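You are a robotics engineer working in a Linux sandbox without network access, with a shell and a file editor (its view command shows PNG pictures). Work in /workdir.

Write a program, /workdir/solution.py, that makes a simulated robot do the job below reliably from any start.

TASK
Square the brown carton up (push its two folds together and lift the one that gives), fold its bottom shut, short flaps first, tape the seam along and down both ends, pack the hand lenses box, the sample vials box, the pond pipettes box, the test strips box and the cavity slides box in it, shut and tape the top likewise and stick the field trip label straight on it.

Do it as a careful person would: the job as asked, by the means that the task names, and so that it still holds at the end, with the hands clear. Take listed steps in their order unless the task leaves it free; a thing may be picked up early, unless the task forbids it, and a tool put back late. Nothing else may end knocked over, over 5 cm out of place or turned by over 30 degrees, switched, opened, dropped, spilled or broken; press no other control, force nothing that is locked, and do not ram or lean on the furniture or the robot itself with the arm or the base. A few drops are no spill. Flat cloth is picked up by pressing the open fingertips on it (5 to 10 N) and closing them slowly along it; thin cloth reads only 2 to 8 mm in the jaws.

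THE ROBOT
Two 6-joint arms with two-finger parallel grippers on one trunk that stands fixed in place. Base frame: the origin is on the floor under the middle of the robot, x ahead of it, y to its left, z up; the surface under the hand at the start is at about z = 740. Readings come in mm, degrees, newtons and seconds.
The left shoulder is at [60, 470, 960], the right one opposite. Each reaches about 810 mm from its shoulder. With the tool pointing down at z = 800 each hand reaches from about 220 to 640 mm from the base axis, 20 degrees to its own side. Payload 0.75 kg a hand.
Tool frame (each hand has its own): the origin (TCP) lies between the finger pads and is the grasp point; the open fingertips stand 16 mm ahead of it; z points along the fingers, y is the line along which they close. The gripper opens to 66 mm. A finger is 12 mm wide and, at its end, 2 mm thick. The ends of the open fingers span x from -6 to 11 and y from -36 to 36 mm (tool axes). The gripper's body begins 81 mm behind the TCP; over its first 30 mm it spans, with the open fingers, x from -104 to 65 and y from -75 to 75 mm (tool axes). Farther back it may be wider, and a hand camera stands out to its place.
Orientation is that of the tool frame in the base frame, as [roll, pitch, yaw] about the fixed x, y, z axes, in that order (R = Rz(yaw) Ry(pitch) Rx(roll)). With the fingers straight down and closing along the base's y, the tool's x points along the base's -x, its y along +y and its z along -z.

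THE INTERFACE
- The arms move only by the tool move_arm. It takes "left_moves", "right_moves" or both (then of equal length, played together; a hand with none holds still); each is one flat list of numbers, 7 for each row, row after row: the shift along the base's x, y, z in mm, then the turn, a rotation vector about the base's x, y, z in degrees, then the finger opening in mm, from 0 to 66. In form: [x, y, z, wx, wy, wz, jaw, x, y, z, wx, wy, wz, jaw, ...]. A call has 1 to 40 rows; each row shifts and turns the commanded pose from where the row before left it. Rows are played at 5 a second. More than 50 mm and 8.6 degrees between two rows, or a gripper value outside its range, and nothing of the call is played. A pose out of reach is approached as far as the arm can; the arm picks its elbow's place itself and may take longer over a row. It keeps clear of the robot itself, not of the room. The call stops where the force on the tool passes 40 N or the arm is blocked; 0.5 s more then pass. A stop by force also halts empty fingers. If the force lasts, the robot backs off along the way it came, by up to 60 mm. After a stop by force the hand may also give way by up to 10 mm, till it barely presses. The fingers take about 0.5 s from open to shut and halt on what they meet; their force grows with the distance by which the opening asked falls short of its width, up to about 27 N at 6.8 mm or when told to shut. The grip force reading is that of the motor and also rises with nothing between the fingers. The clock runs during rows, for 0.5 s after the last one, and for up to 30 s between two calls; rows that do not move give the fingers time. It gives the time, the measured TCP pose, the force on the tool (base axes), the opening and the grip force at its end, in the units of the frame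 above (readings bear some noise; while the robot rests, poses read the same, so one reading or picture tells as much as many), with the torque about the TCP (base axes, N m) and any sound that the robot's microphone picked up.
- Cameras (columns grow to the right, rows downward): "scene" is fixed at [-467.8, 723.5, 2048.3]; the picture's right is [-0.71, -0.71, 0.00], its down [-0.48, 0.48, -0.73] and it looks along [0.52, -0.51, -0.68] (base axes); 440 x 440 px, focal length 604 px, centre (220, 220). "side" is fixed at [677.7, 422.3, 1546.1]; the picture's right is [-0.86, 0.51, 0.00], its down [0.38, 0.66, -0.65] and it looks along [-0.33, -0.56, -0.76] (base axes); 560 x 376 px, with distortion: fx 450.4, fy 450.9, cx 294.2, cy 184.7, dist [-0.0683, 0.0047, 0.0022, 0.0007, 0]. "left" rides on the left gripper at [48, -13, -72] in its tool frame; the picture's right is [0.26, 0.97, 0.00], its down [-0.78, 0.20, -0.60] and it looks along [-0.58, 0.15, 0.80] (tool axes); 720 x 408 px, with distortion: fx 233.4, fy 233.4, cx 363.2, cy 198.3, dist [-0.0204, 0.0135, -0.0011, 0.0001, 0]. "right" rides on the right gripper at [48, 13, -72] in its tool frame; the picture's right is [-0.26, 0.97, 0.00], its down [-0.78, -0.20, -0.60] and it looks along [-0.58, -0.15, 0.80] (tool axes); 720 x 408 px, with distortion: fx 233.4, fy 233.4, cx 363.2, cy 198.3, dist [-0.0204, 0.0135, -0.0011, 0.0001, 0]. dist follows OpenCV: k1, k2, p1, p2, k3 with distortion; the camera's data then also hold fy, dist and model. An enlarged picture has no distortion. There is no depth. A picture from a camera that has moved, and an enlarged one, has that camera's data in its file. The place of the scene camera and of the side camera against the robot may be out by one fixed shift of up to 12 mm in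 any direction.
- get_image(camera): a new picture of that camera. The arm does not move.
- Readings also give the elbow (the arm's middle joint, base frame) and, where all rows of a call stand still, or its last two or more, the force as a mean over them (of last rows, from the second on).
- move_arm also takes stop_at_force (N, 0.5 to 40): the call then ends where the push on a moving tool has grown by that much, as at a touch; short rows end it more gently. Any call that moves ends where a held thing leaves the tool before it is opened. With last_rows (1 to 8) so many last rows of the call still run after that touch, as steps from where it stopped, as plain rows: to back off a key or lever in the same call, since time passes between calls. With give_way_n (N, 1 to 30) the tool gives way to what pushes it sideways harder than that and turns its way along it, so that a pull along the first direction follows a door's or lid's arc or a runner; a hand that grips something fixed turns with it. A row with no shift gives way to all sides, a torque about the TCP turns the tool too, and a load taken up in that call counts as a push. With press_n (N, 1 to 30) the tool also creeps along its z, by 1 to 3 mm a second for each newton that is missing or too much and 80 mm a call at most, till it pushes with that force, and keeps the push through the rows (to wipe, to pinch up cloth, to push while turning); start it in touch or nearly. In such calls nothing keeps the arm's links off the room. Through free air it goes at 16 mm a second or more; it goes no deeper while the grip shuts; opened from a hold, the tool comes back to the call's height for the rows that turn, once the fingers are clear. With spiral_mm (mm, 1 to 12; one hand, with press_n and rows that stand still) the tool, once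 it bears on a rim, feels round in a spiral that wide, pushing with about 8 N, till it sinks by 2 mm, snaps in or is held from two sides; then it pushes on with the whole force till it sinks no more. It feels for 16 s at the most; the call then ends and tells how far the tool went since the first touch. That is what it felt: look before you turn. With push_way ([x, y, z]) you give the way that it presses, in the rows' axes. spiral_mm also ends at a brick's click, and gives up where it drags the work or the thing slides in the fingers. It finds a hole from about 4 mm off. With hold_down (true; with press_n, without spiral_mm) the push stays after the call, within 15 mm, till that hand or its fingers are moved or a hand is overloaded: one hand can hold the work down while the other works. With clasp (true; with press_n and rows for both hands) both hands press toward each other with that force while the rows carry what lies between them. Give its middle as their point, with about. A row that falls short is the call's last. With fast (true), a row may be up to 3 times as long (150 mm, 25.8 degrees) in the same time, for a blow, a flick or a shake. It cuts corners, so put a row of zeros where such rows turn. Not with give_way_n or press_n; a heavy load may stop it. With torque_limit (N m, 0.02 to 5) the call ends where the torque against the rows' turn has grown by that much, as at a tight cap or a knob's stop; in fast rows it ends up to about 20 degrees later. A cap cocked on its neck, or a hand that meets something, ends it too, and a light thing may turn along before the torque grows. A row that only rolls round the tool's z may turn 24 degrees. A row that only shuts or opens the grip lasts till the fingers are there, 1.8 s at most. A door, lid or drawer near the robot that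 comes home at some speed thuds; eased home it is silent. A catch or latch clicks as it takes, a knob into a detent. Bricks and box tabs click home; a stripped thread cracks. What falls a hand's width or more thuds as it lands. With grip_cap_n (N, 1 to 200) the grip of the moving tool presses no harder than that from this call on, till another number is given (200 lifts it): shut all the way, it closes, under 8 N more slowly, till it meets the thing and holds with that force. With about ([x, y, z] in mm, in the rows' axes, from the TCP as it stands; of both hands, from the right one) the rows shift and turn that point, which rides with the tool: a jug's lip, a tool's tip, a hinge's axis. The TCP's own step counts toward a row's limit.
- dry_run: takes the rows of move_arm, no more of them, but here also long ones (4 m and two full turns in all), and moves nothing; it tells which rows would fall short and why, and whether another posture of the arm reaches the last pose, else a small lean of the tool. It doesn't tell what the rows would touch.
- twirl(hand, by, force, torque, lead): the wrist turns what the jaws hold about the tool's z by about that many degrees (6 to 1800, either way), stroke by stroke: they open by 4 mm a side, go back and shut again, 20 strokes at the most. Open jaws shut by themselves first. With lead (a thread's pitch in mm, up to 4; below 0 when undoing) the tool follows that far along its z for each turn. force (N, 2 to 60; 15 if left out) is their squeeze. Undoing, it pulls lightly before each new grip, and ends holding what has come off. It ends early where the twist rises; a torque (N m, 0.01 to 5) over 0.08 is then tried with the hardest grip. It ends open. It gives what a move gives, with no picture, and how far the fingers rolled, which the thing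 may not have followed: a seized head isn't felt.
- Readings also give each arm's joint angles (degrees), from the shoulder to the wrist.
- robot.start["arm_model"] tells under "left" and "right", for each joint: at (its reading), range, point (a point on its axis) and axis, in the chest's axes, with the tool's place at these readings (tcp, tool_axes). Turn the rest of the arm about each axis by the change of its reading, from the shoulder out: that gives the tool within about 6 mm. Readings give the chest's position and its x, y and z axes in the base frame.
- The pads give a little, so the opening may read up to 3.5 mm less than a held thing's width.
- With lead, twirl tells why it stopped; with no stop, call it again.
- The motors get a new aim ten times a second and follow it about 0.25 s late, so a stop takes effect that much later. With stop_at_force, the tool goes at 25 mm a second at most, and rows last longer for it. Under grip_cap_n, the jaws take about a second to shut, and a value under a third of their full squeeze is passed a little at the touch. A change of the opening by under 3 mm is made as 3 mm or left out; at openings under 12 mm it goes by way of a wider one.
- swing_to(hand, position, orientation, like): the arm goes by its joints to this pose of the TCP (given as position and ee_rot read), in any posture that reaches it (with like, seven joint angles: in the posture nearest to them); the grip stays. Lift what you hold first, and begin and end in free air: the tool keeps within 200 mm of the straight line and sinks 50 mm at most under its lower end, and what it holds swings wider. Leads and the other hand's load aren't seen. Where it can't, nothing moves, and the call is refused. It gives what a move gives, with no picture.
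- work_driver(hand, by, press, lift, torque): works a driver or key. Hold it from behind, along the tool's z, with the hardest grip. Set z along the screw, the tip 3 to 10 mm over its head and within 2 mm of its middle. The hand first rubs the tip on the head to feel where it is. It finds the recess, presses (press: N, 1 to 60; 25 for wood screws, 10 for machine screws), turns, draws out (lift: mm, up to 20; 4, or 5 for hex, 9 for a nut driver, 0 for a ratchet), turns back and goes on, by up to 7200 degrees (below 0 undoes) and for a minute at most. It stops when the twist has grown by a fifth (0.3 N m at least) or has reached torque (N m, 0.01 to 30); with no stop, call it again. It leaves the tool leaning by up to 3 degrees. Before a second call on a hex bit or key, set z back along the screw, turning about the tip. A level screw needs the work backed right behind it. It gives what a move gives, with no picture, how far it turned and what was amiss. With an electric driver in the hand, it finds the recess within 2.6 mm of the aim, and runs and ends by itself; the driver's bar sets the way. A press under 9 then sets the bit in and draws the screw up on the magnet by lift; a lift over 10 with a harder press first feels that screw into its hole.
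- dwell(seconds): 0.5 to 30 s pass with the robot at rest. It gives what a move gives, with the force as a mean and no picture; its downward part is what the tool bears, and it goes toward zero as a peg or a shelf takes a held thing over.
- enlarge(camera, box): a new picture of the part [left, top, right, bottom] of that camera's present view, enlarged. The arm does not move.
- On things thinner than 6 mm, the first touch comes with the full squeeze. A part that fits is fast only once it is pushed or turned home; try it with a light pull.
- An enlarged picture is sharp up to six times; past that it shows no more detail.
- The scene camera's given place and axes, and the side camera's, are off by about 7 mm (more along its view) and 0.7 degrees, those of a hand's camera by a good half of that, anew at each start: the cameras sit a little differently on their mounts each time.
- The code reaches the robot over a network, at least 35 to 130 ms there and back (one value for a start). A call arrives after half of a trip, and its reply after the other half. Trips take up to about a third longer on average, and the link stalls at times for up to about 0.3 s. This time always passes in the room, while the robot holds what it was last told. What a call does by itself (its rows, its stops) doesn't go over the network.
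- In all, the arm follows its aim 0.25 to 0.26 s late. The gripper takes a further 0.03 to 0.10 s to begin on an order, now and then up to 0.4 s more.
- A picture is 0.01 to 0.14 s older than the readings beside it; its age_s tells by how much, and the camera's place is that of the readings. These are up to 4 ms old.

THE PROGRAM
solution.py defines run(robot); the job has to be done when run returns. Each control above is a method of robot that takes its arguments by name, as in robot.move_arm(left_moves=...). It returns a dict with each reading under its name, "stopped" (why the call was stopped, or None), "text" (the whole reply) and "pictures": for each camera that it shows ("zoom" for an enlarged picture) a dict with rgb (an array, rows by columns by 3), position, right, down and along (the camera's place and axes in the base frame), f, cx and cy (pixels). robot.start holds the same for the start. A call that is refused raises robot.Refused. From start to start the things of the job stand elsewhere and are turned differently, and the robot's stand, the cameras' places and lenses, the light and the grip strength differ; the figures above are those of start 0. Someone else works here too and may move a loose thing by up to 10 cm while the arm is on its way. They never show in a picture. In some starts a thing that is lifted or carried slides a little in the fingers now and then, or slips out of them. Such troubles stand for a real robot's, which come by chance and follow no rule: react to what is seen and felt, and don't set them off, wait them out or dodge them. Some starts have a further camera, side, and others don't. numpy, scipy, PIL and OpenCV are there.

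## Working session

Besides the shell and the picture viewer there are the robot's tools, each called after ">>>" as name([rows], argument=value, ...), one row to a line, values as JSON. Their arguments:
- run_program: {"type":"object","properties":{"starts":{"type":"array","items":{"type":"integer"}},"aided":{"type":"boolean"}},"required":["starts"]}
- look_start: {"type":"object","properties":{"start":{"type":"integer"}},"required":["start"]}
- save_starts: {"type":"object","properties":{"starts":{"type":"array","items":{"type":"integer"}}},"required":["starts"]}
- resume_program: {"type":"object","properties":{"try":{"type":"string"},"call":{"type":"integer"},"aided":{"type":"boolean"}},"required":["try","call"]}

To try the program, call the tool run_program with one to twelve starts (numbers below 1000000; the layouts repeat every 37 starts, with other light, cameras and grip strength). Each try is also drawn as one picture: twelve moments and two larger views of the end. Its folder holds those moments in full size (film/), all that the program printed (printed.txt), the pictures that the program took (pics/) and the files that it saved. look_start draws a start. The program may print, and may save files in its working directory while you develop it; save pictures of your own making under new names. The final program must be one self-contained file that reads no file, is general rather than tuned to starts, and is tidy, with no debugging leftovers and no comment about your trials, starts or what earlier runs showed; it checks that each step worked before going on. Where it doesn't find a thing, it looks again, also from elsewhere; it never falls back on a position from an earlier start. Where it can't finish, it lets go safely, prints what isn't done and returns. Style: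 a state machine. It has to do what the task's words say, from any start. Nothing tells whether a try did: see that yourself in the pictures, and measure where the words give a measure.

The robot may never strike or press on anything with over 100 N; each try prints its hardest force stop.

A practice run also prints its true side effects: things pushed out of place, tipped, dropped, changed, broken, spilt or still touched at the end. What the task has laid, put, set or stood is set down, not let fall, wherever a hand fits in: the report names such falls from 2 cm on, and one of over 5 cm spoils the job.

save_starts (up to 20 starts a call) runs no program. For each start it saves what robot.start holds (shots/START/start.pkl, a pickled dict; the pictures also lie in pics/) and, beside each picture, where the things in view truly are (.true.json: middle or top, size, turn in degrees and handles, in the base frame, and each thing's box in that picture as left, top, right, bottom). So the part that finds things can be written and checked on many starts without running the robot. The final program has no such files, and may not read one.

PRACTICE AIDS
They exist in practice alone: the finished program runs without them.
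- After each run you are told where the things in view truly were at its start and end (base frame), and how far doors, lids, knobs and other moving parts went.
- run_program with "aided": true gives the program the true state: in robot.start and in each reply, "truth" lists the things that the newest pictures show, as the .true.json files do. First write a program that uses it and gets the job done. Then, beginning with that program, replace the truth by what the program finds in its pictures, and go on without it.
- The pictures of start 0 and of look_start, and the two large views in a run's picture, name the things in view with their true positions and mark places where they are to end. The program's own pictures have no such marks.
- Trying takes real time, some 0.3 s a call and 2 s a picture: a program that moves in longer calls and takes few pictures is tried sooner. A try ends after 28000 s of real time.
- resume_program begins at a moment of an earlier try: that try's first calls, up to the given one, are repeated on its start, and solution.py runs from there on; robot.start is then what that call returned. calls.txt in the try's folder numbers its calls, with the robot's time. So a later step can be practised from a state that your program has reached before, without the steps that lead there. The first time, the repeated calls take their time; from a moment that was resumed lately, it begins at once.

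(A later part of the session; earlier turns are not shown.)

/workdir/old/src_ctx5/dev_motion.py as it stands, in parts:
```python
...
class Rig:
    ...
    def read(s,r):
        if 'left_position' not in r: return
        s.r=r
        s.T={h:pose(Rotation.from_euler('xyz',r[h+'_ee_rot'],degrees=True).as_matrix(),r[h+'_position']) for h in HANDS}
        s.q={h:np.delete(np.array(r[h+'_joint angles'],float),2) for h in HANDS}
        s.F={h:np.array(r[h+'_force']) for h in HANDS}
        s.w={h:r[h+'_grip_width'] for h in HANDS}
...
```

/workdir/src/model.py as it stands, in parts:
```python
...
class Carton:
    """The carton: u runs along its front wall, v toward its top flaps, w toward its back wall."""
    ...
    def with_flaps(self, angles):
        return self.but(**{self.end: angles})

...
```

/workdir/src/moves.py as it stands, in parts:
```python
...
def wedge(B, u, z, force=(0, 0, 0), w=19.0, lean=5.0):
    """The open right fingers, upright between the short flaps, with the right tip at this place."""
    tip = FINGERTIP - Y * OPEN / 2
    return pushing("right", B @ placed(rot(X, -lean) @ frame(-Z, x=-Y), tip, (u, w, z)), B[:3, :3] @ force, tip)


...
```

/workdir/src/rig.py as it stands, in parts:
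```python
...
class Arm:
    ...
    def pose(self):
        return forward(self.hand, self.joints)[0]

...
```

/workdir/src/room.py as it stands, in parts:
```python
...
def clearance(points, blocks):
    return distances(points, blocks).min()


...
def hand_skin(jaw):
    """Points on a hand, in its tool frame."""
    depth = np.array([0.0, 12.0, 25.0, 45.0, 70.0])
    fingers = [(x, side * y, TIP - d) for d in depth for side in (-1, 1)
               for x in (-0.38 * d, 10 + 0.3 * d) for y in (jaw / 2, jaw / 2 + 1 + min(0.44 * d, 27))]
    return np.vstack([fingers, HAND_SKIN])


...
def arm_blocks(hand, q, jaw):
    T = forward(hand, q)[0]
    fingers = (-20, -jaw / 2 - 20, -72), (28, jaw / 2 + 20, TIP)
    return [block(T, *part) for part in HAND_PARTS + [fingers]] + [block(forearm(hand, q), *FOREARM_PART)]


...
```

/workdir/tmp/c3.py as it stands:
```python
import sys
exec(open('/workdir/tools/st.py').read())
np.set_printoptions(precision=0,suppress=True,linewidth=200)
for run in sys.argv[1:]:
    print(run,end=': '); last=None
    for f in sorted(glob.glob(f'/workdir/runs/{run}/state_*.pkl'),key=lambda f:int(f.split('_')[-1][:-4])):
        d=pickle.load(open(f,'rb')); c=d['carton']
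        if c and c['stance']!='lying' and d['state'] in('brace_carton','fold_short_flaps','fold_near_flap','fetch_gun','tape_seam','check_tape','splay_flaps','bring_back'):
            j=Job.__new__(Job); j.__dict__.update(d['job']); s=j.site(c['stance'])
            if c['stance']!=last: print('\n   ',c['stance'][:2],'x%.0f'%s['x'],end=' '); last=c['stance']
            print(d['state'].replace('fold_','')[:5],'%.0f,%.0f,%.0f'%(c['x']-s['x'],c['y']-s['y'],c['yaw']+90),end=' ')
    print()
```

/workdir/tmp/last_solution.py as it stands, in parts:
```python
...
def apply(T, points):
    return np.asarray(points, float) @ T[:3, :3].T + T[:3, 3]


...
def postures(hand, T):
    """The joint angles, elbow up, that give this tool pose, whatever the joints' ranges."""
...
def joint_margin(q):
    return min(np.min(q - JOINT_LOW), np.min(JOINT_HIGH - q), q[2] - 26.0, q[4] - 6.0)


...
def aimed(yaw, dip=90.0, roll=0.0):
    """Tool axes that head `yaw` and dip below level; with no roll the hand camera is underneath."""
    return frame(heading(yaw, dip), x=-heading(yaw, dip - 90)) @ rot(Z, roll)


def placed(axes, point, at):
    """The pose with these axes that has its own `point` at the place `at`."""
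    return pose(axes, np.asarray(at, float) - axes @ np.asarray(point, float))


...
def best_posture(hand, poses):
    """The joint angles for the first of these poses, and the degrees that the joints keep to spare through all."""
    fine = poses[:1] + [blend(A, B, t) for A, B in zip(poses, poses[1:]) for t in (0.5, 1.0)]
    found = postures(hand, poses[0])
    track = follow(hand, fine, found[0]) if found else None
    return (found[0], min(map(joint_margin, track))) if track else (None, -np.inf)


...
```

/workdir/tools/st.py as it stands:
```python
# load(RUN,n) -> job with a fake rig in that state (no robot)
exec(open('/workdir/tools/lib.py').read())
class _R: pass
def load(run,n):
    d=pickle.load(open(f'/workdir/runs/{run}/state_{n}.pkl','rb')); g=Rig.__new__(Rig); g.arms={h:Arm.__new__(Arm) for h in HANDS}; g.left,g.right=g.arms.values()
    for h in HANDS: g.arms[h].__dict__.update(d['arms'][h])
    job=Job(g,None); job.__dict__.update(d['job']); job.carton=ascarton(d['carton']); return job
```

View /workdir/tmp/a.png

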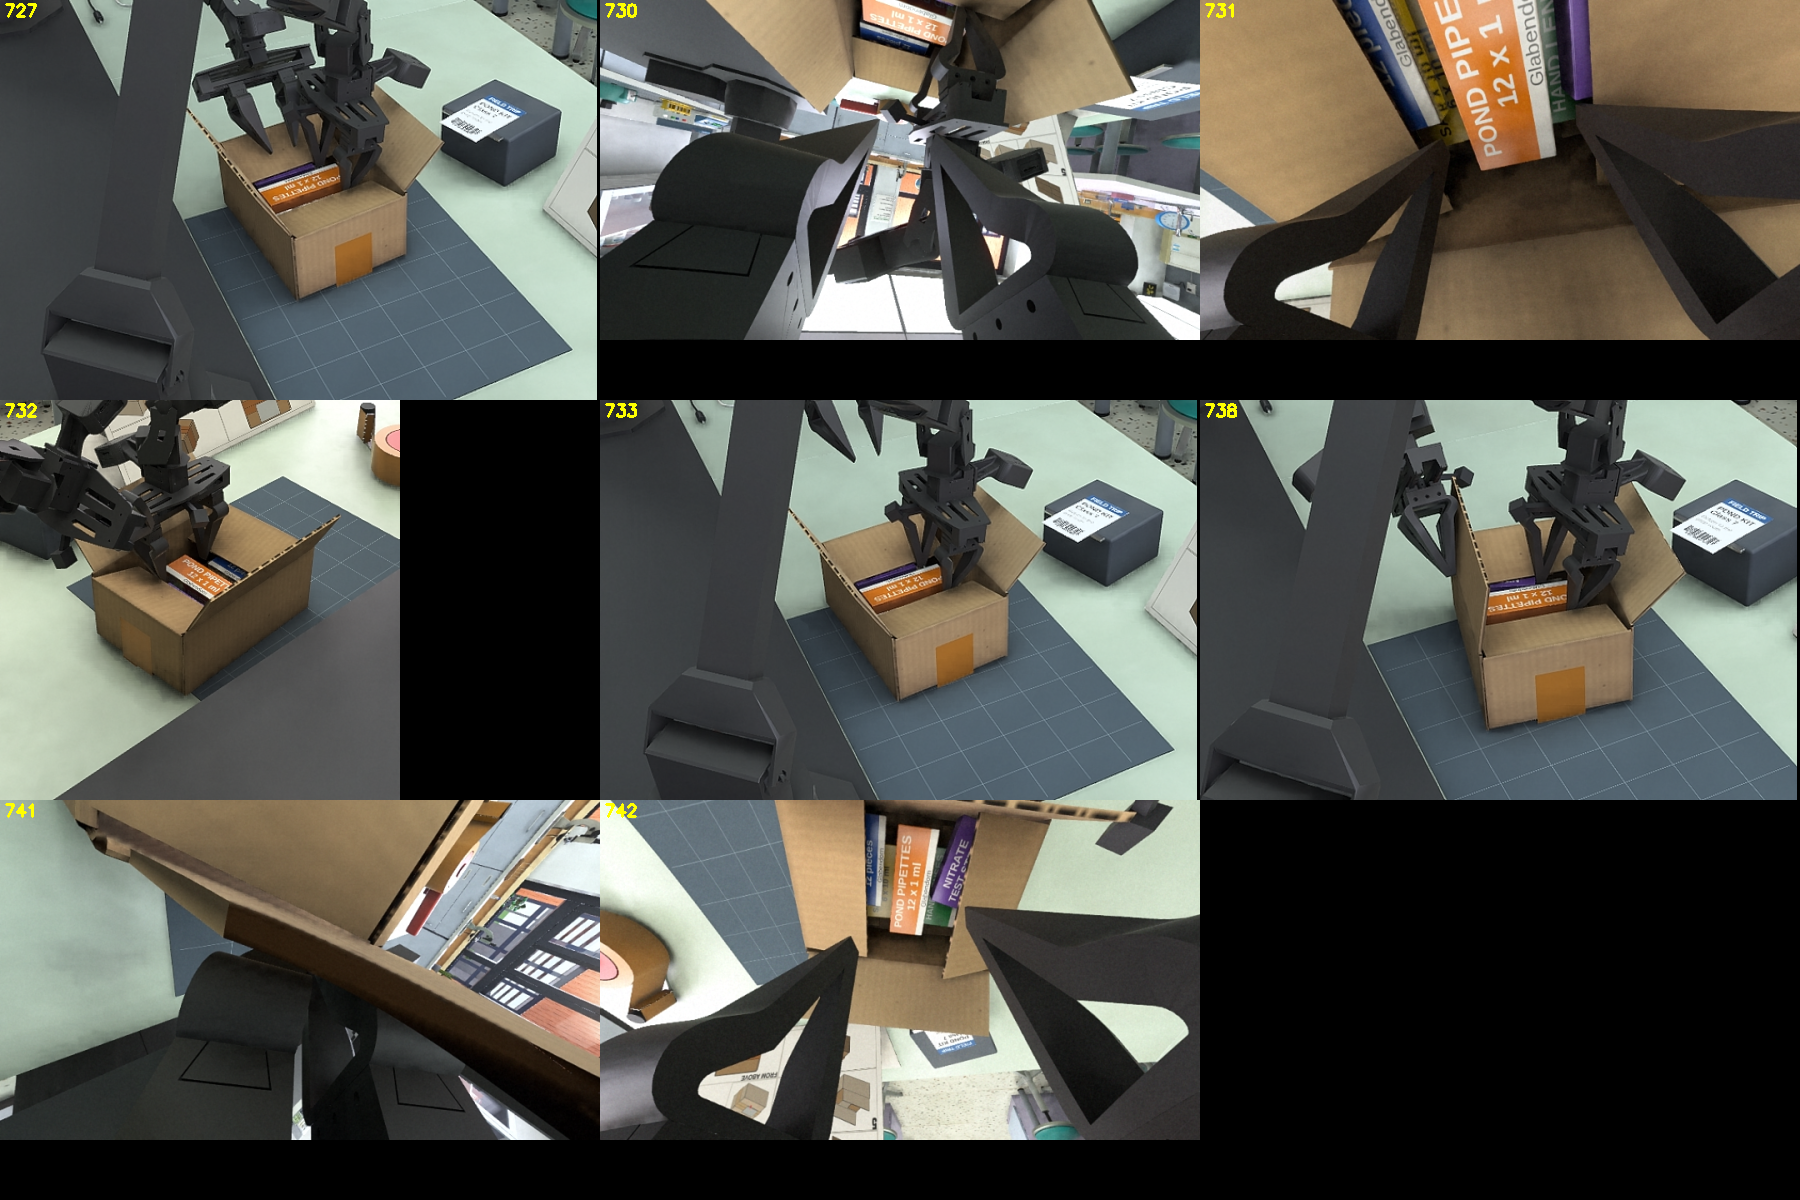

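```bash
cd /workdir; cat > tmp/n1.py <<'E'
exec(open('/workdir/tools/st.py').read())
def olf(hand,B,angle,u=84.,radius=52.,dip=15,roll=180):
    hinge = B @ pose(rot(Z, 90 - 90 * SIDE[hand])) @ pose(rot(X, angle), (0, SHORT / 2 + 2, 0))
    return hinge @ placed(aimed(180, dip, roll), FINGERTIP, (u, 0, radius))
for x,y,yaw in ((331,-136,-86),(345,-150,-92),(358,-170,-90),(370,-150,-98)):
  C=Carton('upright',x,y,yaw).with_flaps((-30,-46,100,100)); B=C.rim; qr=postures('right',wedge(B,OPEN/2,-29,-4*Z,36,12))[0]; rb=arm_blocks('right',qr,OPEN)
  for dip,roll in ((15,180),(22,180),(30,180),(15,0),(25,0)):
    row=[]
    for a in (-38,-30,-15,0,30,60,78):
        T=olf('left',B,a,dip=dip,roll=roll); q=postures('left',T); P=apply(T,hand_skin(44 if a<-20 else 4))
        row.append('%3.0f/%3.0f/%3.0f'%(clearance(P,FIXTURES),joint_margin(q[0]) if q else -99,clearance(P,rb)))
    print(x,y,dip,roll,*row,' ',best_posture('left',[olf('left',B,-30,150,65,dip,roll)]+[olf('left',B,a,dip=dip,roll=roll) for a in (-30,30,78)])[1].round())
E
python3 tmp/n1.py; python3 tmp/c3.py 116_start0 116_start2 116_start31 116_start35 2>&1 | cut -c1-260 | head
```

```text
331 -136 15 180 -17/  3/ 94 -12/  8/ 88   9/ 19/ 93  28/ 30/ 82  24/ 35/ 61  22/ 27/ 54  27/ 21/ 47   8.0
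331 -136 22 180 -13/ -3/ 94  -1/  1/ 89  20/ 18/ 93  33/ 30/ 81  32/ 37/ 58  36/ 27/ 52  36/ 20/ 47   1.0
331 -136 30 180  -3/ 12/ 95  10/  2/ 89  29/ 16/ 92  35/ 19/ 81  43/ 38/ 52  56/ 26/ 49  38/ 18/ 46   -87.0
331 -136 15 0 -15/  2/ 94  -3/  7/ 88  18/ -2/ 93  35/ 15/ 82  49/ 36/ 60  56/ 27/ 54  35/ 21/ 47   -111.0
331 -136 25 0  -2/  3/ 95  11/ -5/ 89  30/ -4/ 93  40/ 24/ 81  62/ 38/ 56  64/ 26/ 49  38/ 18/ 46   -121.0
345 -150 15 180   2/ 19/ 94  10/ 24/ 88  21/ 35/ 93  39/ 37/ 82  55/ 31/ 61  52/ 22/ 54  33/ 17/ 47   17.0
345 -150 22 180   4/ 12/ 94  10/ 20/ 89  26/ 31/ 93  48/ 33/ 81  69/ 32/ 58  57/ 21/ 53  36/ 15/ 47   15.0
345 -150 30 180   3/  0/ 95  11/ 13/ 89  36/ 19/ 92  60/ 25/ 81  81/ 33/ 52  64/ 19/ 49  38/ 11/ 46   11.0
345 -150 15 0   3/ 18/ 94  10/ 11/ 88  25/  2/ 93  46/ 25/ 82  79/ 31/ 60  56/ 22/ 54  35/ 16/ 47   -120.0
345 -150 25 0   3/  7/ 95  12/ 13/ 89  36/ 10/ 93  60/ 29/ 81  91/ 33/ 56  64/ 20/ 49  38/ 12/ 46   -131.0
358 -170 15 180   7/ 16/ 94  15/ 22/ 88  27/ 33/ 93  43/ 34/ 81  55/ 29/ 61  52/ 20/ 54  33/ 15/ 47   15.0
358 -170 22 180   6/  8/ 94  15/ 17/ 89  31/ 27/ 93  52/ 30/ 81  69/ 30/ 58  57/ 19/ 53  36/ 13/ 47   13.0
358 -170 30 180   6/ -5/ 95  16/  9/ 89  39/ 15/ 92  63/ 22/ 81  85/ 30/ 52  64/ 17/ 49  38/  9/ 46   9.0
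358 -170 15 0   6/ 15/ 94  16/ 11/ 88  30/  3/ 93  50/ 26/ 81  86/ 29/ 60  56/ 20/ 54  35/ 14/ 47   -122.0
358 -170 25 0   6/  3/ 95  16/ 13/ 89  39/ 11/ 93  63/ 26/ 81  97/ 30/ 56  64/ 18/ 49  38/ 10/ 46   -133.0
370 -150 15 180  37/ 35/ 94  47/ 35/ 88  58/ 35/ 93  63/ 33/ 82  55/ 26/ 61  52/ 17/ 54  33/ 11/ 47   11.0
370 -150 22 180  35/ 33/ 95  48/ 36/ 89  65/ 36/ 93  80/ 36/ 81  69/ 27/ 59  57/ 15/ 53  36/  8/ 47   8.0
370 -150 30 180  36/ 26/ 95  48/ 24/ 89  67/ 26/ 92  89/ 33/ 81  87/ 27/ 52  64/ 11/ 49  38/  2/ 46   2.0
370 -150 15 0  35/ 13/ 94  48/  0/ 88  64/ 13/ 93  81/ 34/ 82  91/ 26/ 60  56/ 16/ 54  35/ 10/ 47   -131.0
370 -150 25 0  37/ 15/ 95  48/ -1/ 89  67/ 23/ 93  89/ 37/ 81 104/ 27/ 56  64/ 13/ 49  38/  4/ 47   -142.0
116_start0: 
    bo x322 brace -1,1,1 short -5,-1,0 near_ 0,2,1 fetch -0,-3,1 tape_ 1,1,1 check 4,-0,1 
    up x352 splay -5,2,-1 short -18,0,0 near_ -16,1,1 fetch -14,1,-1 tape_ -14,-0,-1 check -10,-1,-1 
116_start2: 
    bo x322 brace 2,-1,1 short -2,-3,1 near_ 1,5,2 fetch 1,2,2 tape_ 4,3,2 check 6,2,2 
    up x352 splay -10,0,0 short -9,2,2 near_ -9,1,1 fetch -6,-6,-2 tape_ -5,-5,-2 fetch -9,-3,-4 tape_ -8,-5,-4 fetch -12,1,-5 tape_ -10,0,-4 check -11,-1,-4 
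116_start31: 
    bo x322 brace 4,1,-0 short -2,-3,0 near_ 2,11,2 fetch 6,8,1 tape_ 8,8,1 check 8,8,1 
    up x352 splay -4,0,-2 short -5,2,-1 near_ -5,3,-1 fetch -6,-3,-3 tape_ -7,-4,-3 check -6,-5,-5 
116_start35: 
```

```bash
cd /workdir && wc -l src/*.py && cat tools/mk.sh tools/final.sh && sed -n 1,520p src/job.py
```

```text
   134 src/dev.py
   178 src/eyes.py
     7 src/head.py
   864 src/job.py
   188 src/kin.py
     5 src/main.py
   104 src/model.py
   208 src/moves.py
   187 src/rig.py
   119 src/room.py
   174 src/shapes.py
   198 src/sight.py
   132 src/view.py
   134 src/worker.py
  2632 total
#!/bin/bash
# build dev solution.py: mk.sh 'python args for start()'  or  mk.sh exp/X.py
cd /workdir/src; cat head.py kin.py rig.py view.py room.py model.py moves.py sight.py shapes.py eyes.py worker.py job.py dev.py > ../solution.py; cd ..
if [ -f "$1" ]; then cat "$1" >> solution.py; else printf 'def run(robot):\n    play(*start(robot,%s))\n' "$1" >> solution.py; fi
python3 -c "import ast;ast.parse(open('solution.py').read())"; python3 -m pyflakes solution.py 2>/dev/null | grep undefined
#!/bin/bash
# clean build
cd /workdir/src; cat head.py kin.py rig.py view.py room.py model.py moves.py sight.py shapes.py eyes.py worker.py job.py main.py | grep -v '# dev$' > ../solution.py; cd ..
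python3 -c "import ast;ast.parse(open('solution.py').read())"; python3 -m pyflakes solution.py; wc -l solution.py


STEPS = ("square the carton up", "fold the bottom shut", "tape the bottom", *(f"pack the {name} box" for name in BOXES),
         "fold the top shut", "tape the top", "stick the label on straight")
MOST_TRIES = 6


class Job(Worker):
    """The states of the job; each returns the name of the next one."""

    def __init__(self, rig, eyes):
        super().__init__(rig, eyes)
        self.done, self.tries = set(), collections.Counter()
        self.stances, self.carried, self.packed = ["lying"], {}, {}
        self.hang, self.trim, self.firmer, self.aside = None, np.zeros(3), 0, 0
        self.label_plan, self.stuck = None, None

    def run(self, state="survey"):
        while state:
            mark(self, state)  # dev
            try:
                state = getattr(self, state)()
            except Trouble as trouble:
                print(f"{state}: {trouble}")
                failed(self, state, trouble)  # dev
                self.tries[state, len(self.done)] += 1
                tired = self.tries[state, len(self.done)] >= MOST_TRIES
                state = None if state == "give_up" else "give_up" if tired else "take_stock"
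        undone = [step for step in STEPS if step not in self.done]
        print("Not done: " + ", ".join(undone) if undone else "The job is done.")

    # After a step that has not worked

    def let_go(self):
        """Puts back what the hands hold and takes them away from the work."""
        for hand in HANDS[::-1]:
            if hand in self.carried:
                self.return_box(hand)
            elif hand == "right" and self.hang is not None:
                self.return_gun()
            elif not (self.label_plan and self.label_plan[0] == hand):
                self.draw_back(hand)
            self.busy.discard(hand)
        for hand in HANDS:
            self.park(hand)
            self.rig.renew(hand)

    def give_up(self):
        self.let_go()

    def take_stock(self):
        """Looks how things stand and picks the state to go on with."""
        self.let_go()
        if self.edge is None:
            return "survey"
        guesses = [self.carton.but(stance=stance) for stance in self.stances]
        guesses += [guess.opened(angle) for guess in guesses if guess.stance == "lying" for angle in (2.0, 35.0, 82.0)]
        self.find_carton(*guesses, size=560, opening=25.0, flaps=25.0)
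        middle = self.carton.pose[:3, 3]
        for hand in HANDS:
            any(self.look_out(hand, T) for T in lookouts(hand, middle))
        self.eyes.glance(middle, 560)
        self.carton = self.eyes.carton(self.carton, opening=25.0, flaps=25.0) or self.carton
        self.park(*HANDS)
        self.stances, flaps, end = [self.carton.stance], self.carton.upper, self.carton.end
        for name in list(self.boxes):
            self.find_box(name)
        if self.carton.stance == "lying":
            return "clear_site"
        if self.misplaced():
            return "bring_back"
        if f"tape the {end}" in self.done:
            if end == "bottom":
                return "turn_upright"
            return "lay_label" if self.label_plan else "fetch_label" if self.stuck is None else "check_label"
        if end == "top" and self.boxes:
            return "splay_flaps"
        if f"fold the {end} shut" in self.done or min(flaps["near"], flaps["far"]) > 35:
            return "hold_flaps"
        if flaps["near"] > 25:
            return "fold_near_flap"
        return "brace_carton" if end == "bottom" else "fold_short_flaps"

    def misplaced(self):
        """Whether the carton stands too far from its site; after several failed steps, less will do."""
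        carton, stage = self.carton, len(self.done)
        distance, turn = gap(carton.pose, carton.but(**self.site(carton.stance)).pose)
        slack = 1.0 if sum(count for (_, at), count in self.tries.items() if at == stage) < 3 else 0.45
        shutting = f"tape the {carton.end}" not in self.done and not (carton.end == "top" and self.boxes)
        beyond = shutting and best_posture("left", [holding_down(carton.rim, 12, 0, -12 * Z)])[1] < 1
        return self.tries["bring_back", stage] < 3 and (distance > 35 * slack or turn > 12 * slack or beyond)

    def bring_back(self):
        self.tries["bring_back", len(self.done)] += 1
        self.clear(self.work_zone())
        grip, dip = ((20, 0, 13), 12) if self.carton.end == "top" else ((0, 0, 0), -12)
        self.carry_carton(self.carton.but(**self.site(self.carton.stance)), grip, (dip, dip), 0)
        return "take_stock"

    # The flat carton

    def survey(self):
        rig, eyes = self.rig, self.eyes
        eyes.seen = []
        for postures in zip(*SURVEY.values()):
            rig.sweep({hand: [vec(*joints)] for hand, joints in zip(SURVEY, postures)}, hold=1)
            eyes.seen += [eyes.look(hand) for hand in HANDS]
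        eyes.calibrate_hands()
        self.park(*HANDS)
        middle, flat = vec(400, -150, TABLE), Carton("lying", 0, 0, -90, 2.0)
        self.carton = self.find("carton", lambda: eyes.carton(flat, anywhere=True), middle, 600, fresh=False)
        for name in BOXES:
            self.find_box(name, fresh=False)
        self.gun, self.label = self.find_level("gun", None, fresh=False), self.find_level("label", None, fresh=False)
        mat = self.find("mat", lambda: eyes.mat(self.carton), middle, 600, fresh=False)
        self.edge = mat[0, 3] - 178
        card = panel_blocks(self.carton)
        parts = [("card", card, []), ("mat", moved(MAT_TOP, mat), card), ("white", moved(LABEL_WHITE, self.label), []),
                 ("red", moved(GUN_HANDLE + GUN_HUB, self.gun), moved(GUN_ROLL, self.gun))]
        parts += [(name, *(moved(blocks, T) for blocks in box_looks(name))) for name, T in self.boxes.items()]
        boxes = np.mean([T[:3, 3] for T in self.boxes.values()], axis=0)
        eyes.calibrate_fixed(parts, [self.carton.pose[:3, 3], self.gun[:3, 3], boxes])
        return "clear_site"

    def site(self, stance):
        """Where both arms can work on the carton."""
        x = max(352.0 if stance == "upright" else 322.0, self.edge + 90)
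        if stance == "lying":
            feeder = apply(self.label, [(-62, -27, 0), (62, -27, 0)])[:, 0].min()
            return dict(stance=stance, yaw=-90.0, x=min(x + 25, feeder - 130), y=-195.0)
        if stance == "bottom up":
            return dict(stance=stance, yaw=-90.0, x=x, y=-157 - 0.2 * (x - 322))
        return dict(stance=stance, yaw=-90.0, x=x, y=-155 - 0.25 * max(self.edge - 228, 0) if self.boxes else -146.0)

    def clear_site(self):
        """Moves the boxes that lie in the way, and those that the standing carton would put out of reach."""
        self.clear(self.work_zone(150))
        for name in self.nearest_first():
            if self.remoteness(name) > 610:
                self.shift_box(name, self.free_places(name))
        self.park("left")
        return "stand_bottom_up" if self.carton.opening > 65 else "drag_carton"

    def drag_carton(self):
        """Slides the flat carton to where both hands can get at its folds."""
        rig, goal = self.rig, self.carton.but(opening=2.0, **self.site("lying"))
        for _ in range(4):
            F, G = self.carton.foot, goal.foot
            distance, turn = gap(F, G)
            if distance < 18 and turn < 5 and self.carton.opening < 15:
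                return "open_carton"
            swings = max(0, int(np.ceil((5 * turn - distance) / 100)))
            way = [on_flat_carton(shifted(blend(F, G, t), 25 * Y * np.sin(2 * np.pi * swings * t)), force=6)
                   for t in np.linspace(0, 1, 4 * max(swings, 1) + 1)]
            self.begin("right", [on_flat_carton(F, 70 + self.carton.slant[2])] + way, OPEN)
            self.confirm_carton()
            rig.move(right=on_flat_carton(F, 12), step=15)
            rig.move(right=way[0], step=2.5, hold=1)
            rig.move(right=way[1:], step=10, turn=3, hold=1)
            rig.move(right=[on_flat_carton(G), on_flat_carton(G, 90)])
            creased = self.carton.opening > 5
            self.find_carton(goal.opened(2.0 + 6 * creased), opening=15.0 * creased)
        raise Trouble("the flat carton does not follow the hand")

    def open_carton(self):
        """Pushes the two folds together, lifts the one that gives and bends it past square."""
        rig, F = self.rig, self.carton.foot
        left_end, right_end = -LONG / 2, LONG / 2 + SHORT
        ajar = (self.carton.opening - 2.5) * (self.carton.opening > 5)
        tips = {"left": FINGERTIP, "right": FINGERTIP - Y * OPEN / 2}

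        def tip(hand):
            return apply(rig.arms[hand].pose, tips[hand])

        def span():
            return np.linalg.norm(tip("left") - tip("right"))

        self.begin("left", [chisel("left", F, left_end - 14, z) for z in (45, 0)], SHUT)
        self.begin("right", [chisel("right", F, right_end + 14, 45)] + [raised_fold(F, a) for a in (0, 45, 90, 135)], OPEN)
        self.confirm_carton()
        F = self.carton.foot
        rig.move(left=chisel("left", F, left_end - 14, 8), right=chisel("right", F, right_end + 14, 8), step=15)
        rig.move(left=chisel("left", F, left_end - 14, 0, -6 * Z), right=chisel("right", F, right_end + 14, 0, -6 * Z),
                 step=4, hold=1)
        heights = ((1.5, 4.5), (1.0, 4.5), (1.5, 4.0), (1.0, 5.0))[self.tries["open_carton", 0] % 4]
        FL, FR = (shifted(F, Z * (tip(hand)[2] - MAT + height)) for hand, height in zip(HANDS, heights))
        rig.move(left=[chisel("left", FL, left_end - 12, 3), chisel("left", FL, left_end - 6, 0)],
                 right=[raised_fold(FR, ajar + 1, off=12), raised_fold(FR, ajar, off=6)], step=4, hold=1)
        rig.settle(*HANDS, within=0.6)
        rig.move(left=chisel("left", FL, left_end + 1, 0, X * 6), right=raised_fold(FR, ajar, 6, off=-1), step=3, hold=1)
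        flat = span()
        rig.move(right=raised_fold(FR, ajar + 8, 8, off=-1), step=5)
        caught = span() > LONG + SHORT - 12
        log("   span", flat, span(), end="")  # dev
        if caught:
            rig.move(left=chisel("left", FL, left_end, 0, X * 20), right=raised_fold(FR, ajar + 12, 20), step=4, hold=1)
            rig.move(right=[raised_fold(FR, a, 20) for a in (20 + ajar / 2, 28)], step=8, hold=1)
        log("", flat - span(), FL[2, 3] - MAT, FR[2, 3] - MAT)  # dev
        if not (caught and 5 < flat - span() < 24):
            rig.move(left=chisel("left", FL, left_end - 10, 3), right=raised_fold(FR, 15, off=10), step=6)
            raise Trouble("the fold did not give")
        rig.move(left=[chisel("left", FL, left_end, 0, X * 12)] * 4,
                 right=[raised_fold(FR, a, 14) for a in (40, 55, 70, 84)], step=12)
        rig.move(right=raised_fold(FR, 86, 18, 5), step=6)
        self.carton = self.carton.but(opening=85.0, x=F[0, 3], y=F[1, 3])
        rig.move(left=[chisel("left", FL, left_end - 20, 5), chisel("left", FL, left_end - 120, 130)])
        rig.move(right=[raised_fold(FR, a, push, 6) for a, push in ((95, 18), (105, 16), (120, 12), (134, 10))], step=12)
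        rig.move(right=[raised_fold(FR, a, off=off) for a, off in ((125, 0), (110, 0), (95, 0), (85, 8), (75, 70))], step=16)
        self.find_carton(self.carton, self.carton.opened(35.0), self.carton.opened(5.0), opening=15.0)
        if self.carton.opening < 65:
            raise Trouble("the carton has sprung back")
        return "stand_bottom_up"

    def carry_carton(self, end, grip, dips, turn):
        """Clasps the carton by its end walls, turns it about its length and sets it down as `end`."""
        rig, B = self.rig, end.pose

        def stops():
            A, back = self.carton.pose, B @ pose(rot(X, -turn))
            way = [(A, dips[0]), (shifted(A, 12 * Z), dips[0])]
            for t in np.linspace(0, 1, 2 + abs(turn) // 22):
                C = blend(A, back, t) @ pose(rot(X, turn * t))
                lowest = apply(C @ inverse(A), self.carton.corners())[:, 2].min()
                way.append((shifted(C, Z * (MAT + (48 if turn else 14) - lowest)), dips[0] + (dips[1] - dips[0]) * t))
            return way + [(shifted(B, 14 * Z), dips[1])]

        def both(*way, **how):
            return {hand: [clasp(hand, C, grip, dip, **how) for C, dip in way] for hand in HANDS}

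        for hand in HANDS:
            near = clasp(hand, shifted(self.carton.pose, 25 * Z), grip, dips[0], off=50)
            self.begin(hand, [near] + both(*stops())[hand], OPEN - 10 - abs(grip[1]) * 0.4)
        self.confirm_carton()
        way, self.stances = stops(), [end.stance, self.carton.stance]
        rig.move(**both(way[0], off=12), hold=1)
        rig.move(**both(way[0], force=12), step=4, hold=1)
        rig.move(**both(*way[1:], force=12), step=16)
        rig.move(**both((shifted(B, Z), dips[1]), force=12), step=4, hold=1)
        rig.move(**both((shifted(B, Z), dips[1]), off=10), step=5)
        rig.move(**both((shifted(B, 25 * Z), dips[1]), off=55))
        self.find_carton(end)
        self.stances = [end.stance]

    def stand_bottom_up(self):
        self.carry_carton(self.carton.but(opening=90.0, **self.site("bottom up")), (0, 40, 0), (0, -12), -90)
        self.done.add("square the carton up")
        return "brace_carton"

    def brace_carton(self):
        """Creases one short flap inward, where it keeps the walls square."""
        rig, B, start = self.rig, self.carton.rim, self.carton.upper["left"]
        if start > 15:
            return "fold_short_flaps"
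        self.begin("right", [on_flap_top(B, start, 120)] + [on_flap_top(B, a) for a in (start, 55)], OPEN)
        B = self.confirm_carton()
        rig.move(right=on_flap_top(B, start), step=16, hold=1)
        if rig.grip("right", SHUT, grip_cap_n=FULL_GRIP_N) < 1:
            raise Trouble("the short flap is not in the jaws")
        goal = self.carton.but(**self.site("bottom up"))
        G = goal.rim @ pose(None, -X * LONG / 2) @ pose(rot(Z, -6)) @ pose(None, X * LONG / 2)
        rig.move(right=[on_flap_top(blend(B, G, a / 55), a) for a in (10, 20, 30, 40, 48, 55, 55)], step=12, hold=1)
        rig.move(right=[on_flap_top(G, a) for a in (45, 35, 26)], step=12, hold=1)
        rig.grip("right", 24)
        rig.move(right=on_flap_top(G, 26, 120))
        self.find_carton(goal.folded(left=26))
        return "fold_short_flaps"

    def turn_upright(self):
        self.park(*HANDS)
        self.clear(self.work_zone())
        self.carry_carton(self.carton.but(**self.site("upright")), (14, 0, 13), (-12, 12), 180)
        return "splay_flaps"

    def splay_flaps(self):
        """Bends the top flaps outward, two at a time, so that the hand fits between them."""
        rig = self.rig
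        for sides, farthest in ((("left", "right"), (56, 70)), (("near", "far"), (80, 92))):
            if max(self.carton.upper[side] for side in sides) < -18:
                continue

            def both(angles, lift=0.0, force=0.0):
                return {hand: [in_flap(self.carton.rim, side, min(a, most), force * (a > 0), lift) for a in angles]
                        for hand, side, most in zip(HANDS, sides, farthest)}

            arc = np.linspace(-28, max(farthest), 11)
            for hand in HANDS:
                self.begin(hand, both([-28], 60)[hand] + both(arc)[hand], SHUT)
            self.confirm_carton()
            rig.move(**both(arc, force=3), step=12, hold=2)
            rig.move(**both([60, 45, 30]), step=15)
            rig.move(**both([20], 70))
            self.find_carton(self.carton.folded(**{side: -0.6 * (most - 12) for side, most in zip(sides, farthest)}), flaps=15.0)
        if max(self.carton.upper.values()) > -12:
            raise Trouble("a top flap still stands in the way")
        return "pack_boxes"

    # The boxes

    def work_zone(self, beyond=63):
        x = self.site("bottom up")["x"]
        return block(HERE, (x - 90, -420, TABLE - 20), (x + beyond, 135, TABLE + 60))

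    def plan_carry(self, hand, name, T, places, packing=False):
        """A grip that serves on the box at T and at one of the places, or None."""
        others, fingers = self.things(name)[1:], hand_skin(OPEN)

        def free(tool, room):
            return (best_posture(hand, [shifted(tool, 60 * Z), tool])[1] > 3 and apply(tool, fingers)[:, 2].min() > TABLE + 2
                    and all(clearance(apply(shifted(tool, z * Z), fingers), others) > room for z in (0, 20, 40, 60)))

        for grab, held in box_grips(BOXES[name], packing):
            if free(T @ grab, 3):
                for place in places:
                    if (place @ held)[0, 0] < 0 if packing else free(place @ held, 6):
                        return grab, held, place
        return None

    def holds_box(self, hand, name):
        return abs(self.rig.arms[hand].width - BOXES[name][1] + 1) < 5

    def check_held(self, hand):
        name = self.carried[hand][0]
        if not self.holds_box(hand, name):
            raise Trouble(f"the {name} box has left the jaws")

    def take_box(self, hand, name, grab, held):
        rig, size, before = self.rig, BOXES[name], self.boxes[name]
        self.begin(hand, [shifted(before @ grab, 60 * Z), before @ grab], OPEN)
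        self.busy.add(hand)
        self.find_box(name)
        distance, turn = gap(before, self.boxes[name])
        if distance > 14 or turn > 10:
            raise Trouble(f"the {name} box is not where it was")
        pick = self.boxes[name] @ grab
        rig.move(**{hand: shifted(pick, 22 * Z)}, step=20)
        rig.settle(hand, tries=1, within=2.0)
        peek_box(self, hand, name, pick)  # dev
        rig.move(**{hand: pick}, step=10, hold=1)
        rig.settle(hand, tries=1, within=4.0)
        log("   pick", name, rig.arms[hand].pose[:3, 3] - pick[:3, 3])  # dev
        peek_box(self, hand, name, pick)  # dev
        if rig.arms[hand].pose[2, 3] > pick[2, 3] + 9:
            raise Trouble(f"the fingers have landed on the {name} box")
        rig.grip(hand, SHUT, rows=6, grip_cap_n=BOX_GRIP_N)
        if not self.holds_box(hand, name):
            raise Trouble(f"the {name} box is not in the jaws")
        self.carried[hand], self.load[hand] = (name, held), apply(inverse(held), skin(-size / 2, size / 2))
        rig.move(**{hand: [shifted(pick, 12 * Z), shifted(pick, 60 * Z)]}, step=15, hold=1)
        self.check_held(hand)

    def set_box(self, hand, place, over=60.0):
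        """Sets the carried box down at a place, coming from so high over it."""
        rig, (name, held) = self.rig, self.carried[hand]
        self.begin(hand, [shifted(place @ held, over * Z), place @ held], without=[name])
        self.check_held(hand)
        seen = self.eyes.box_in_hand(hand, name, held)
        if seen is not None and gap(seen, held)[0] > 4:
            held = seen
            self.carried[hand] = name, held
        put = place @ held
        rig.move(**{hand: [shifted(put, over * Z), shifted(put, 40 * Z)]}, step=20, hold=1)
        rig.settle(hand, tries=1, within=1.5)
        rig.move(**{hand: put}, step=8, hold=1)
        if rig.arms[hand].pose[2, 3] > put[2, 3] + 3:
            rig.settle(hand, tries=1)
        log("   put", name, rig.arms[hand].pose[:3, 3] - put[:3, 3])  # dev
        if rig.arms[hand].pose[2, 3] > put[2, 3] + 9:
            raise Trouble(f"something is in the way of the {name} box")
        rig.grip(hand, min(BOXES[name][1] + 8, OPEN), grip_cap_n=FULL_GRIP_N)
        self.boxes[name] = place
        del self.carried[hand], self.load[hand]
        rig.move(**{hand: [shifted(put, 25 * Z), shifted(put, over * Z)]}, step=20)
        self.busy.discard(hand)

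    def return_box(self, hand):
        """Puts the carried box back where it was taken, if it is still in the jaws."""
        arm, (name, _) = self.rig.arms[hand], self.carried[hand]
        with contextlib.suppress(Trouble):
            self.rig.move(**{hand: shifted(arm.goal, Z * np.clip(TABLE + 170 - arm.goal[2, 3], 10, 130))}, step=15)
        if self.holds_box(hand, name):
            self.set_box(hand, self.boxes[name])
        else:
            del self.carried[hand], self.load[hand]

    def remoteness(self, name):
        return np.linalg.norm(self.boxes[name][:2, 3] - SHOULDER["left"][:2])

    def nearest_first(self):
        return sorted(self.boxes, key=self.remoteness)

    def free_places(self, name, rows=range(190, 431, 40)):
        """Places for a box on the left, clear of the other things."""
        size, others = BOXES[name], self.things(name)[1:]
        spots = [vec(x, y, TABLE + size[2] / 2) for y in rows for x in np.arange(self.edge + 65, 521, 40)]
        places = [pose(rot(Z, bearing("left", at) + turn), at) for turn in (0, 60, 120) for at in spots]
        top = skin(-size / 2 + size[2] * Z, size / 2)
        return [T @ pose(rot(Z, turn)) for T in places if clearance(apply(T, top), others) > 35 for turn in (0, 180)]

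    def turn_box(self, name):
        """Pushes one end of a box that no grip reaches, so that it comes to point at the left arm."""
        T, size, others = self.boxes[name], BOXES[name], self.things(name)
        for way in box_pushes(T, size):
            if best_posture("left", way)[1] > 0 and min(clearance(apply(P, hand_skin(SHUT)), others) for P in way) > 2:
                self.park("right")
                self.begin("left", way, SHUT)
                self.rig.move(left=way[1:], step=8)
                self.find_box(name)
                return True
        return False

    def shift_box(self, name, places):
        """Carries a box to one of the places, if need be by way of another one or after turning it."""
        ways = [("left", places), ("right", places), ("left", self.free_places(name)),
                ("right", self.free_places(name, range(110, 0, -30)))]
        for _ in range(4):
            plans = ((way, self.plan_carry(way[0], name, self.boxes[name], way[1])) for way in ways)
            (hand, goals), plan = next((found for found in plans if found[1]), (ways[0], None))
            if plan:
                grab, held, place = plan
                self.park(OTHER[hand])
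                self.take_box(hand, name, grab, held)
                self.set_box(hand, place)
                self.find_box(name)
                if goals is places:
                    return
            elif not self.turn_box(name):
                break
        raise Trouble(f"no hand gets at the {name} box")

    def clear(self, zone, but=None):
        """Moves the boxes that lie in a zone to free places."""
        for name in self.nearest_first():
            if name != but and clearance(apply(self.boxes[name], skin(-BOXES[name] / 2, BOXES[name] / 2)), [zone]) < 0:
                self.shift_box(name, self.free_places(name))

    def pack_boxes(self):
        """Packs one box; the left hand first brings it to where the right one can take it upright."""
        name = next((name for name in BOXES if name in self.boxes), None)
        if name is None:
            self.park(*HANDS)
            return "fold_short_flaps"

        def plan(T):
            places = [packed(self.carton.rim, name) @ pose(rot(Z, turn)) for turn in (0, 180)]
            return self.plan_carry("right", name, T, places, packing=True)

        if not plan(self.boxes[name]):
            relay = vec(max(self.edge + 42, 270), 70, TABLE + BOXES[name][2] / 2)
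            self.clear(block(pose(None, relay), (-58, -70, -30), (58, 70, 30)), but=name)
            spots = [pose(rot(Z, yaw), relay + (x, y, 0)) for x, y in ((0, 0), (0, -8), (0, 10), (-10, 0)) for yaw in (85, 110, 60)]
            self.shift_box(name, [T @ pose(rot(Z, turn)) for T in spots if plan(T) for turn in (0, 180)])
        if not plan(self.boxes[name]):
            raise Trouble(f"the right hand cannot take the {name} box")
        grab, held, place = plan(self.boxes[name])
        self.park("left")
        self.take_box("right", name, grab, held)
        place = inverse(self.carton.rim) @ place
        self.set_box("right", self.confirm_carton() @ place, 125.0)
        self.measure_carton()
        if not self.eyes.box_shows(name, self.boxes[name]):
            raise Trouble(f"the {name} box does not show in the carton")
        self.packed[name] = self.boxes.pop(name)
        self.done.add(f"pack the {name} box")
        peek(self)  # dev
        return "pack_boxes"

    # Shutting the upper end

    def fold_short_flaps(self):
        """Folds both short flaps in, and leaves the right fingers standing between their edges to hold them."""
        if self.misplaced():
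            return "bring_back"
        rig, flaps = self.rig, self.carton.upper
        left, right = flaps["left"], flaps["right"]
        w, shares = np.interp(flaps["far"], [-45, 0], [33, 19]), np.linspace(0, 1, 10)

        def arcs(B):
            return ([on_left_flap(B, a, force=np.interp(a - left, [0, 20], [0, 5])) for a in left + shares * (93 - left)],
                    [on_right_flap(B, a, w, force=np.interp(a - right, [0, 20], [0, 4.5])) for a in right + shares * (93 - right)])

        B = self.carton.rim
        lefts, rights = arcs(B)
        self.begin("left", [on_left_flap(B, left, 45)] + lefts, 30.0)
        self.begin("right", [shifted(on_right_flap(B, right, w, 14), 50 * Z)] + rights + [wedge(B, OPEN / 2, -36, w=w)], OPEN)
        B = self.confirm_carton()
        lefts, rights = arcs(B)
        rig.move(left=on_left_flap(B, left, 6), right=on_right_flap(B, right, w, 6), step=15, hold=1)
        rig.settle(*HANDS)
        rig.move(left=lefts, right=rights, step=9, hold=1)
        B = self.measure_carton(self.carton.folded(left=100, right=100))
        rig.move(right=[wedge(B, u, z, -5 * Z, w) for u, z in ((42, -16), (31, -24), (31, -35))], step=5, hold=1)
        depth = apply(inverse(B) @ rig.right.pose, FINGERTIP)[2]
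        log("   tip", apply(inverse(B) @ rig.right.pose, FINGERTIP))  # dev
        if depth > -22:
            raise Trouble("the short flaps do not go down")
        B = self.measure_carton()
        rig.move(right=wedge(B, OPEN / 2, -31, -4 * Z, w), step=4, hold=1)
        self.exits["right"] = [(54, [wedge(B, OPEN / 2, z, w=w) for z in (-20, 100)])]
        rig.move(left=[on_left_flap(B, 85, 10), shifted(on_left_flap(B, 60, 50), 40 * Z)], step=15)
        self.measure_carton()
        self.busy.add("right")
        return "fold_near_flap"

    def pinch_long_flap(self, hand, angle):
        B = self.carton.rim
        self.begin(hand, [on_long_flap(hand, B, angle, 150, 65)] + [on_long_flap(hand, B, a) for a in (angle, 30, 78)], 44.0)
        self.rig.move(**{hand: [on_long_flap(hand, B, angle, 125), on_long_flap(hand, B, angle)]}, step=20, hold=1)
        self.rig.settle(hand, tries=1, within=1.5)
        width = self.rig.grip(hand, SHUT, grip_cap_n=FULL_GRIP_N)
        log("   pinch", hand, width)  # dev
        if width < 1:
            raise Trouble("the long flap is not in the jaws")
        self.exits[hand] = [(SHUT, [on_long_flap(hand, B, a) for a in (68, 58, 48)]),
                            (24, [on_long_flap(hand, B, 48, 130), shifted(on_long_flap(hand, B, 48, 150), 40 * Z)])]

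    def fold_near_flap(self):
        """Folds the near long flap over the short ones: by its edge while the carton is light, else by a push."""
        rig, B, near = self.rig, self.carton.rim, self.carton.upper["near"]
        w, wedged = np.interp(self.carton.upper["far"], [-45, 0], [36, 24]), "right" in self.busy
        if self.carton.end == "bottom":
```

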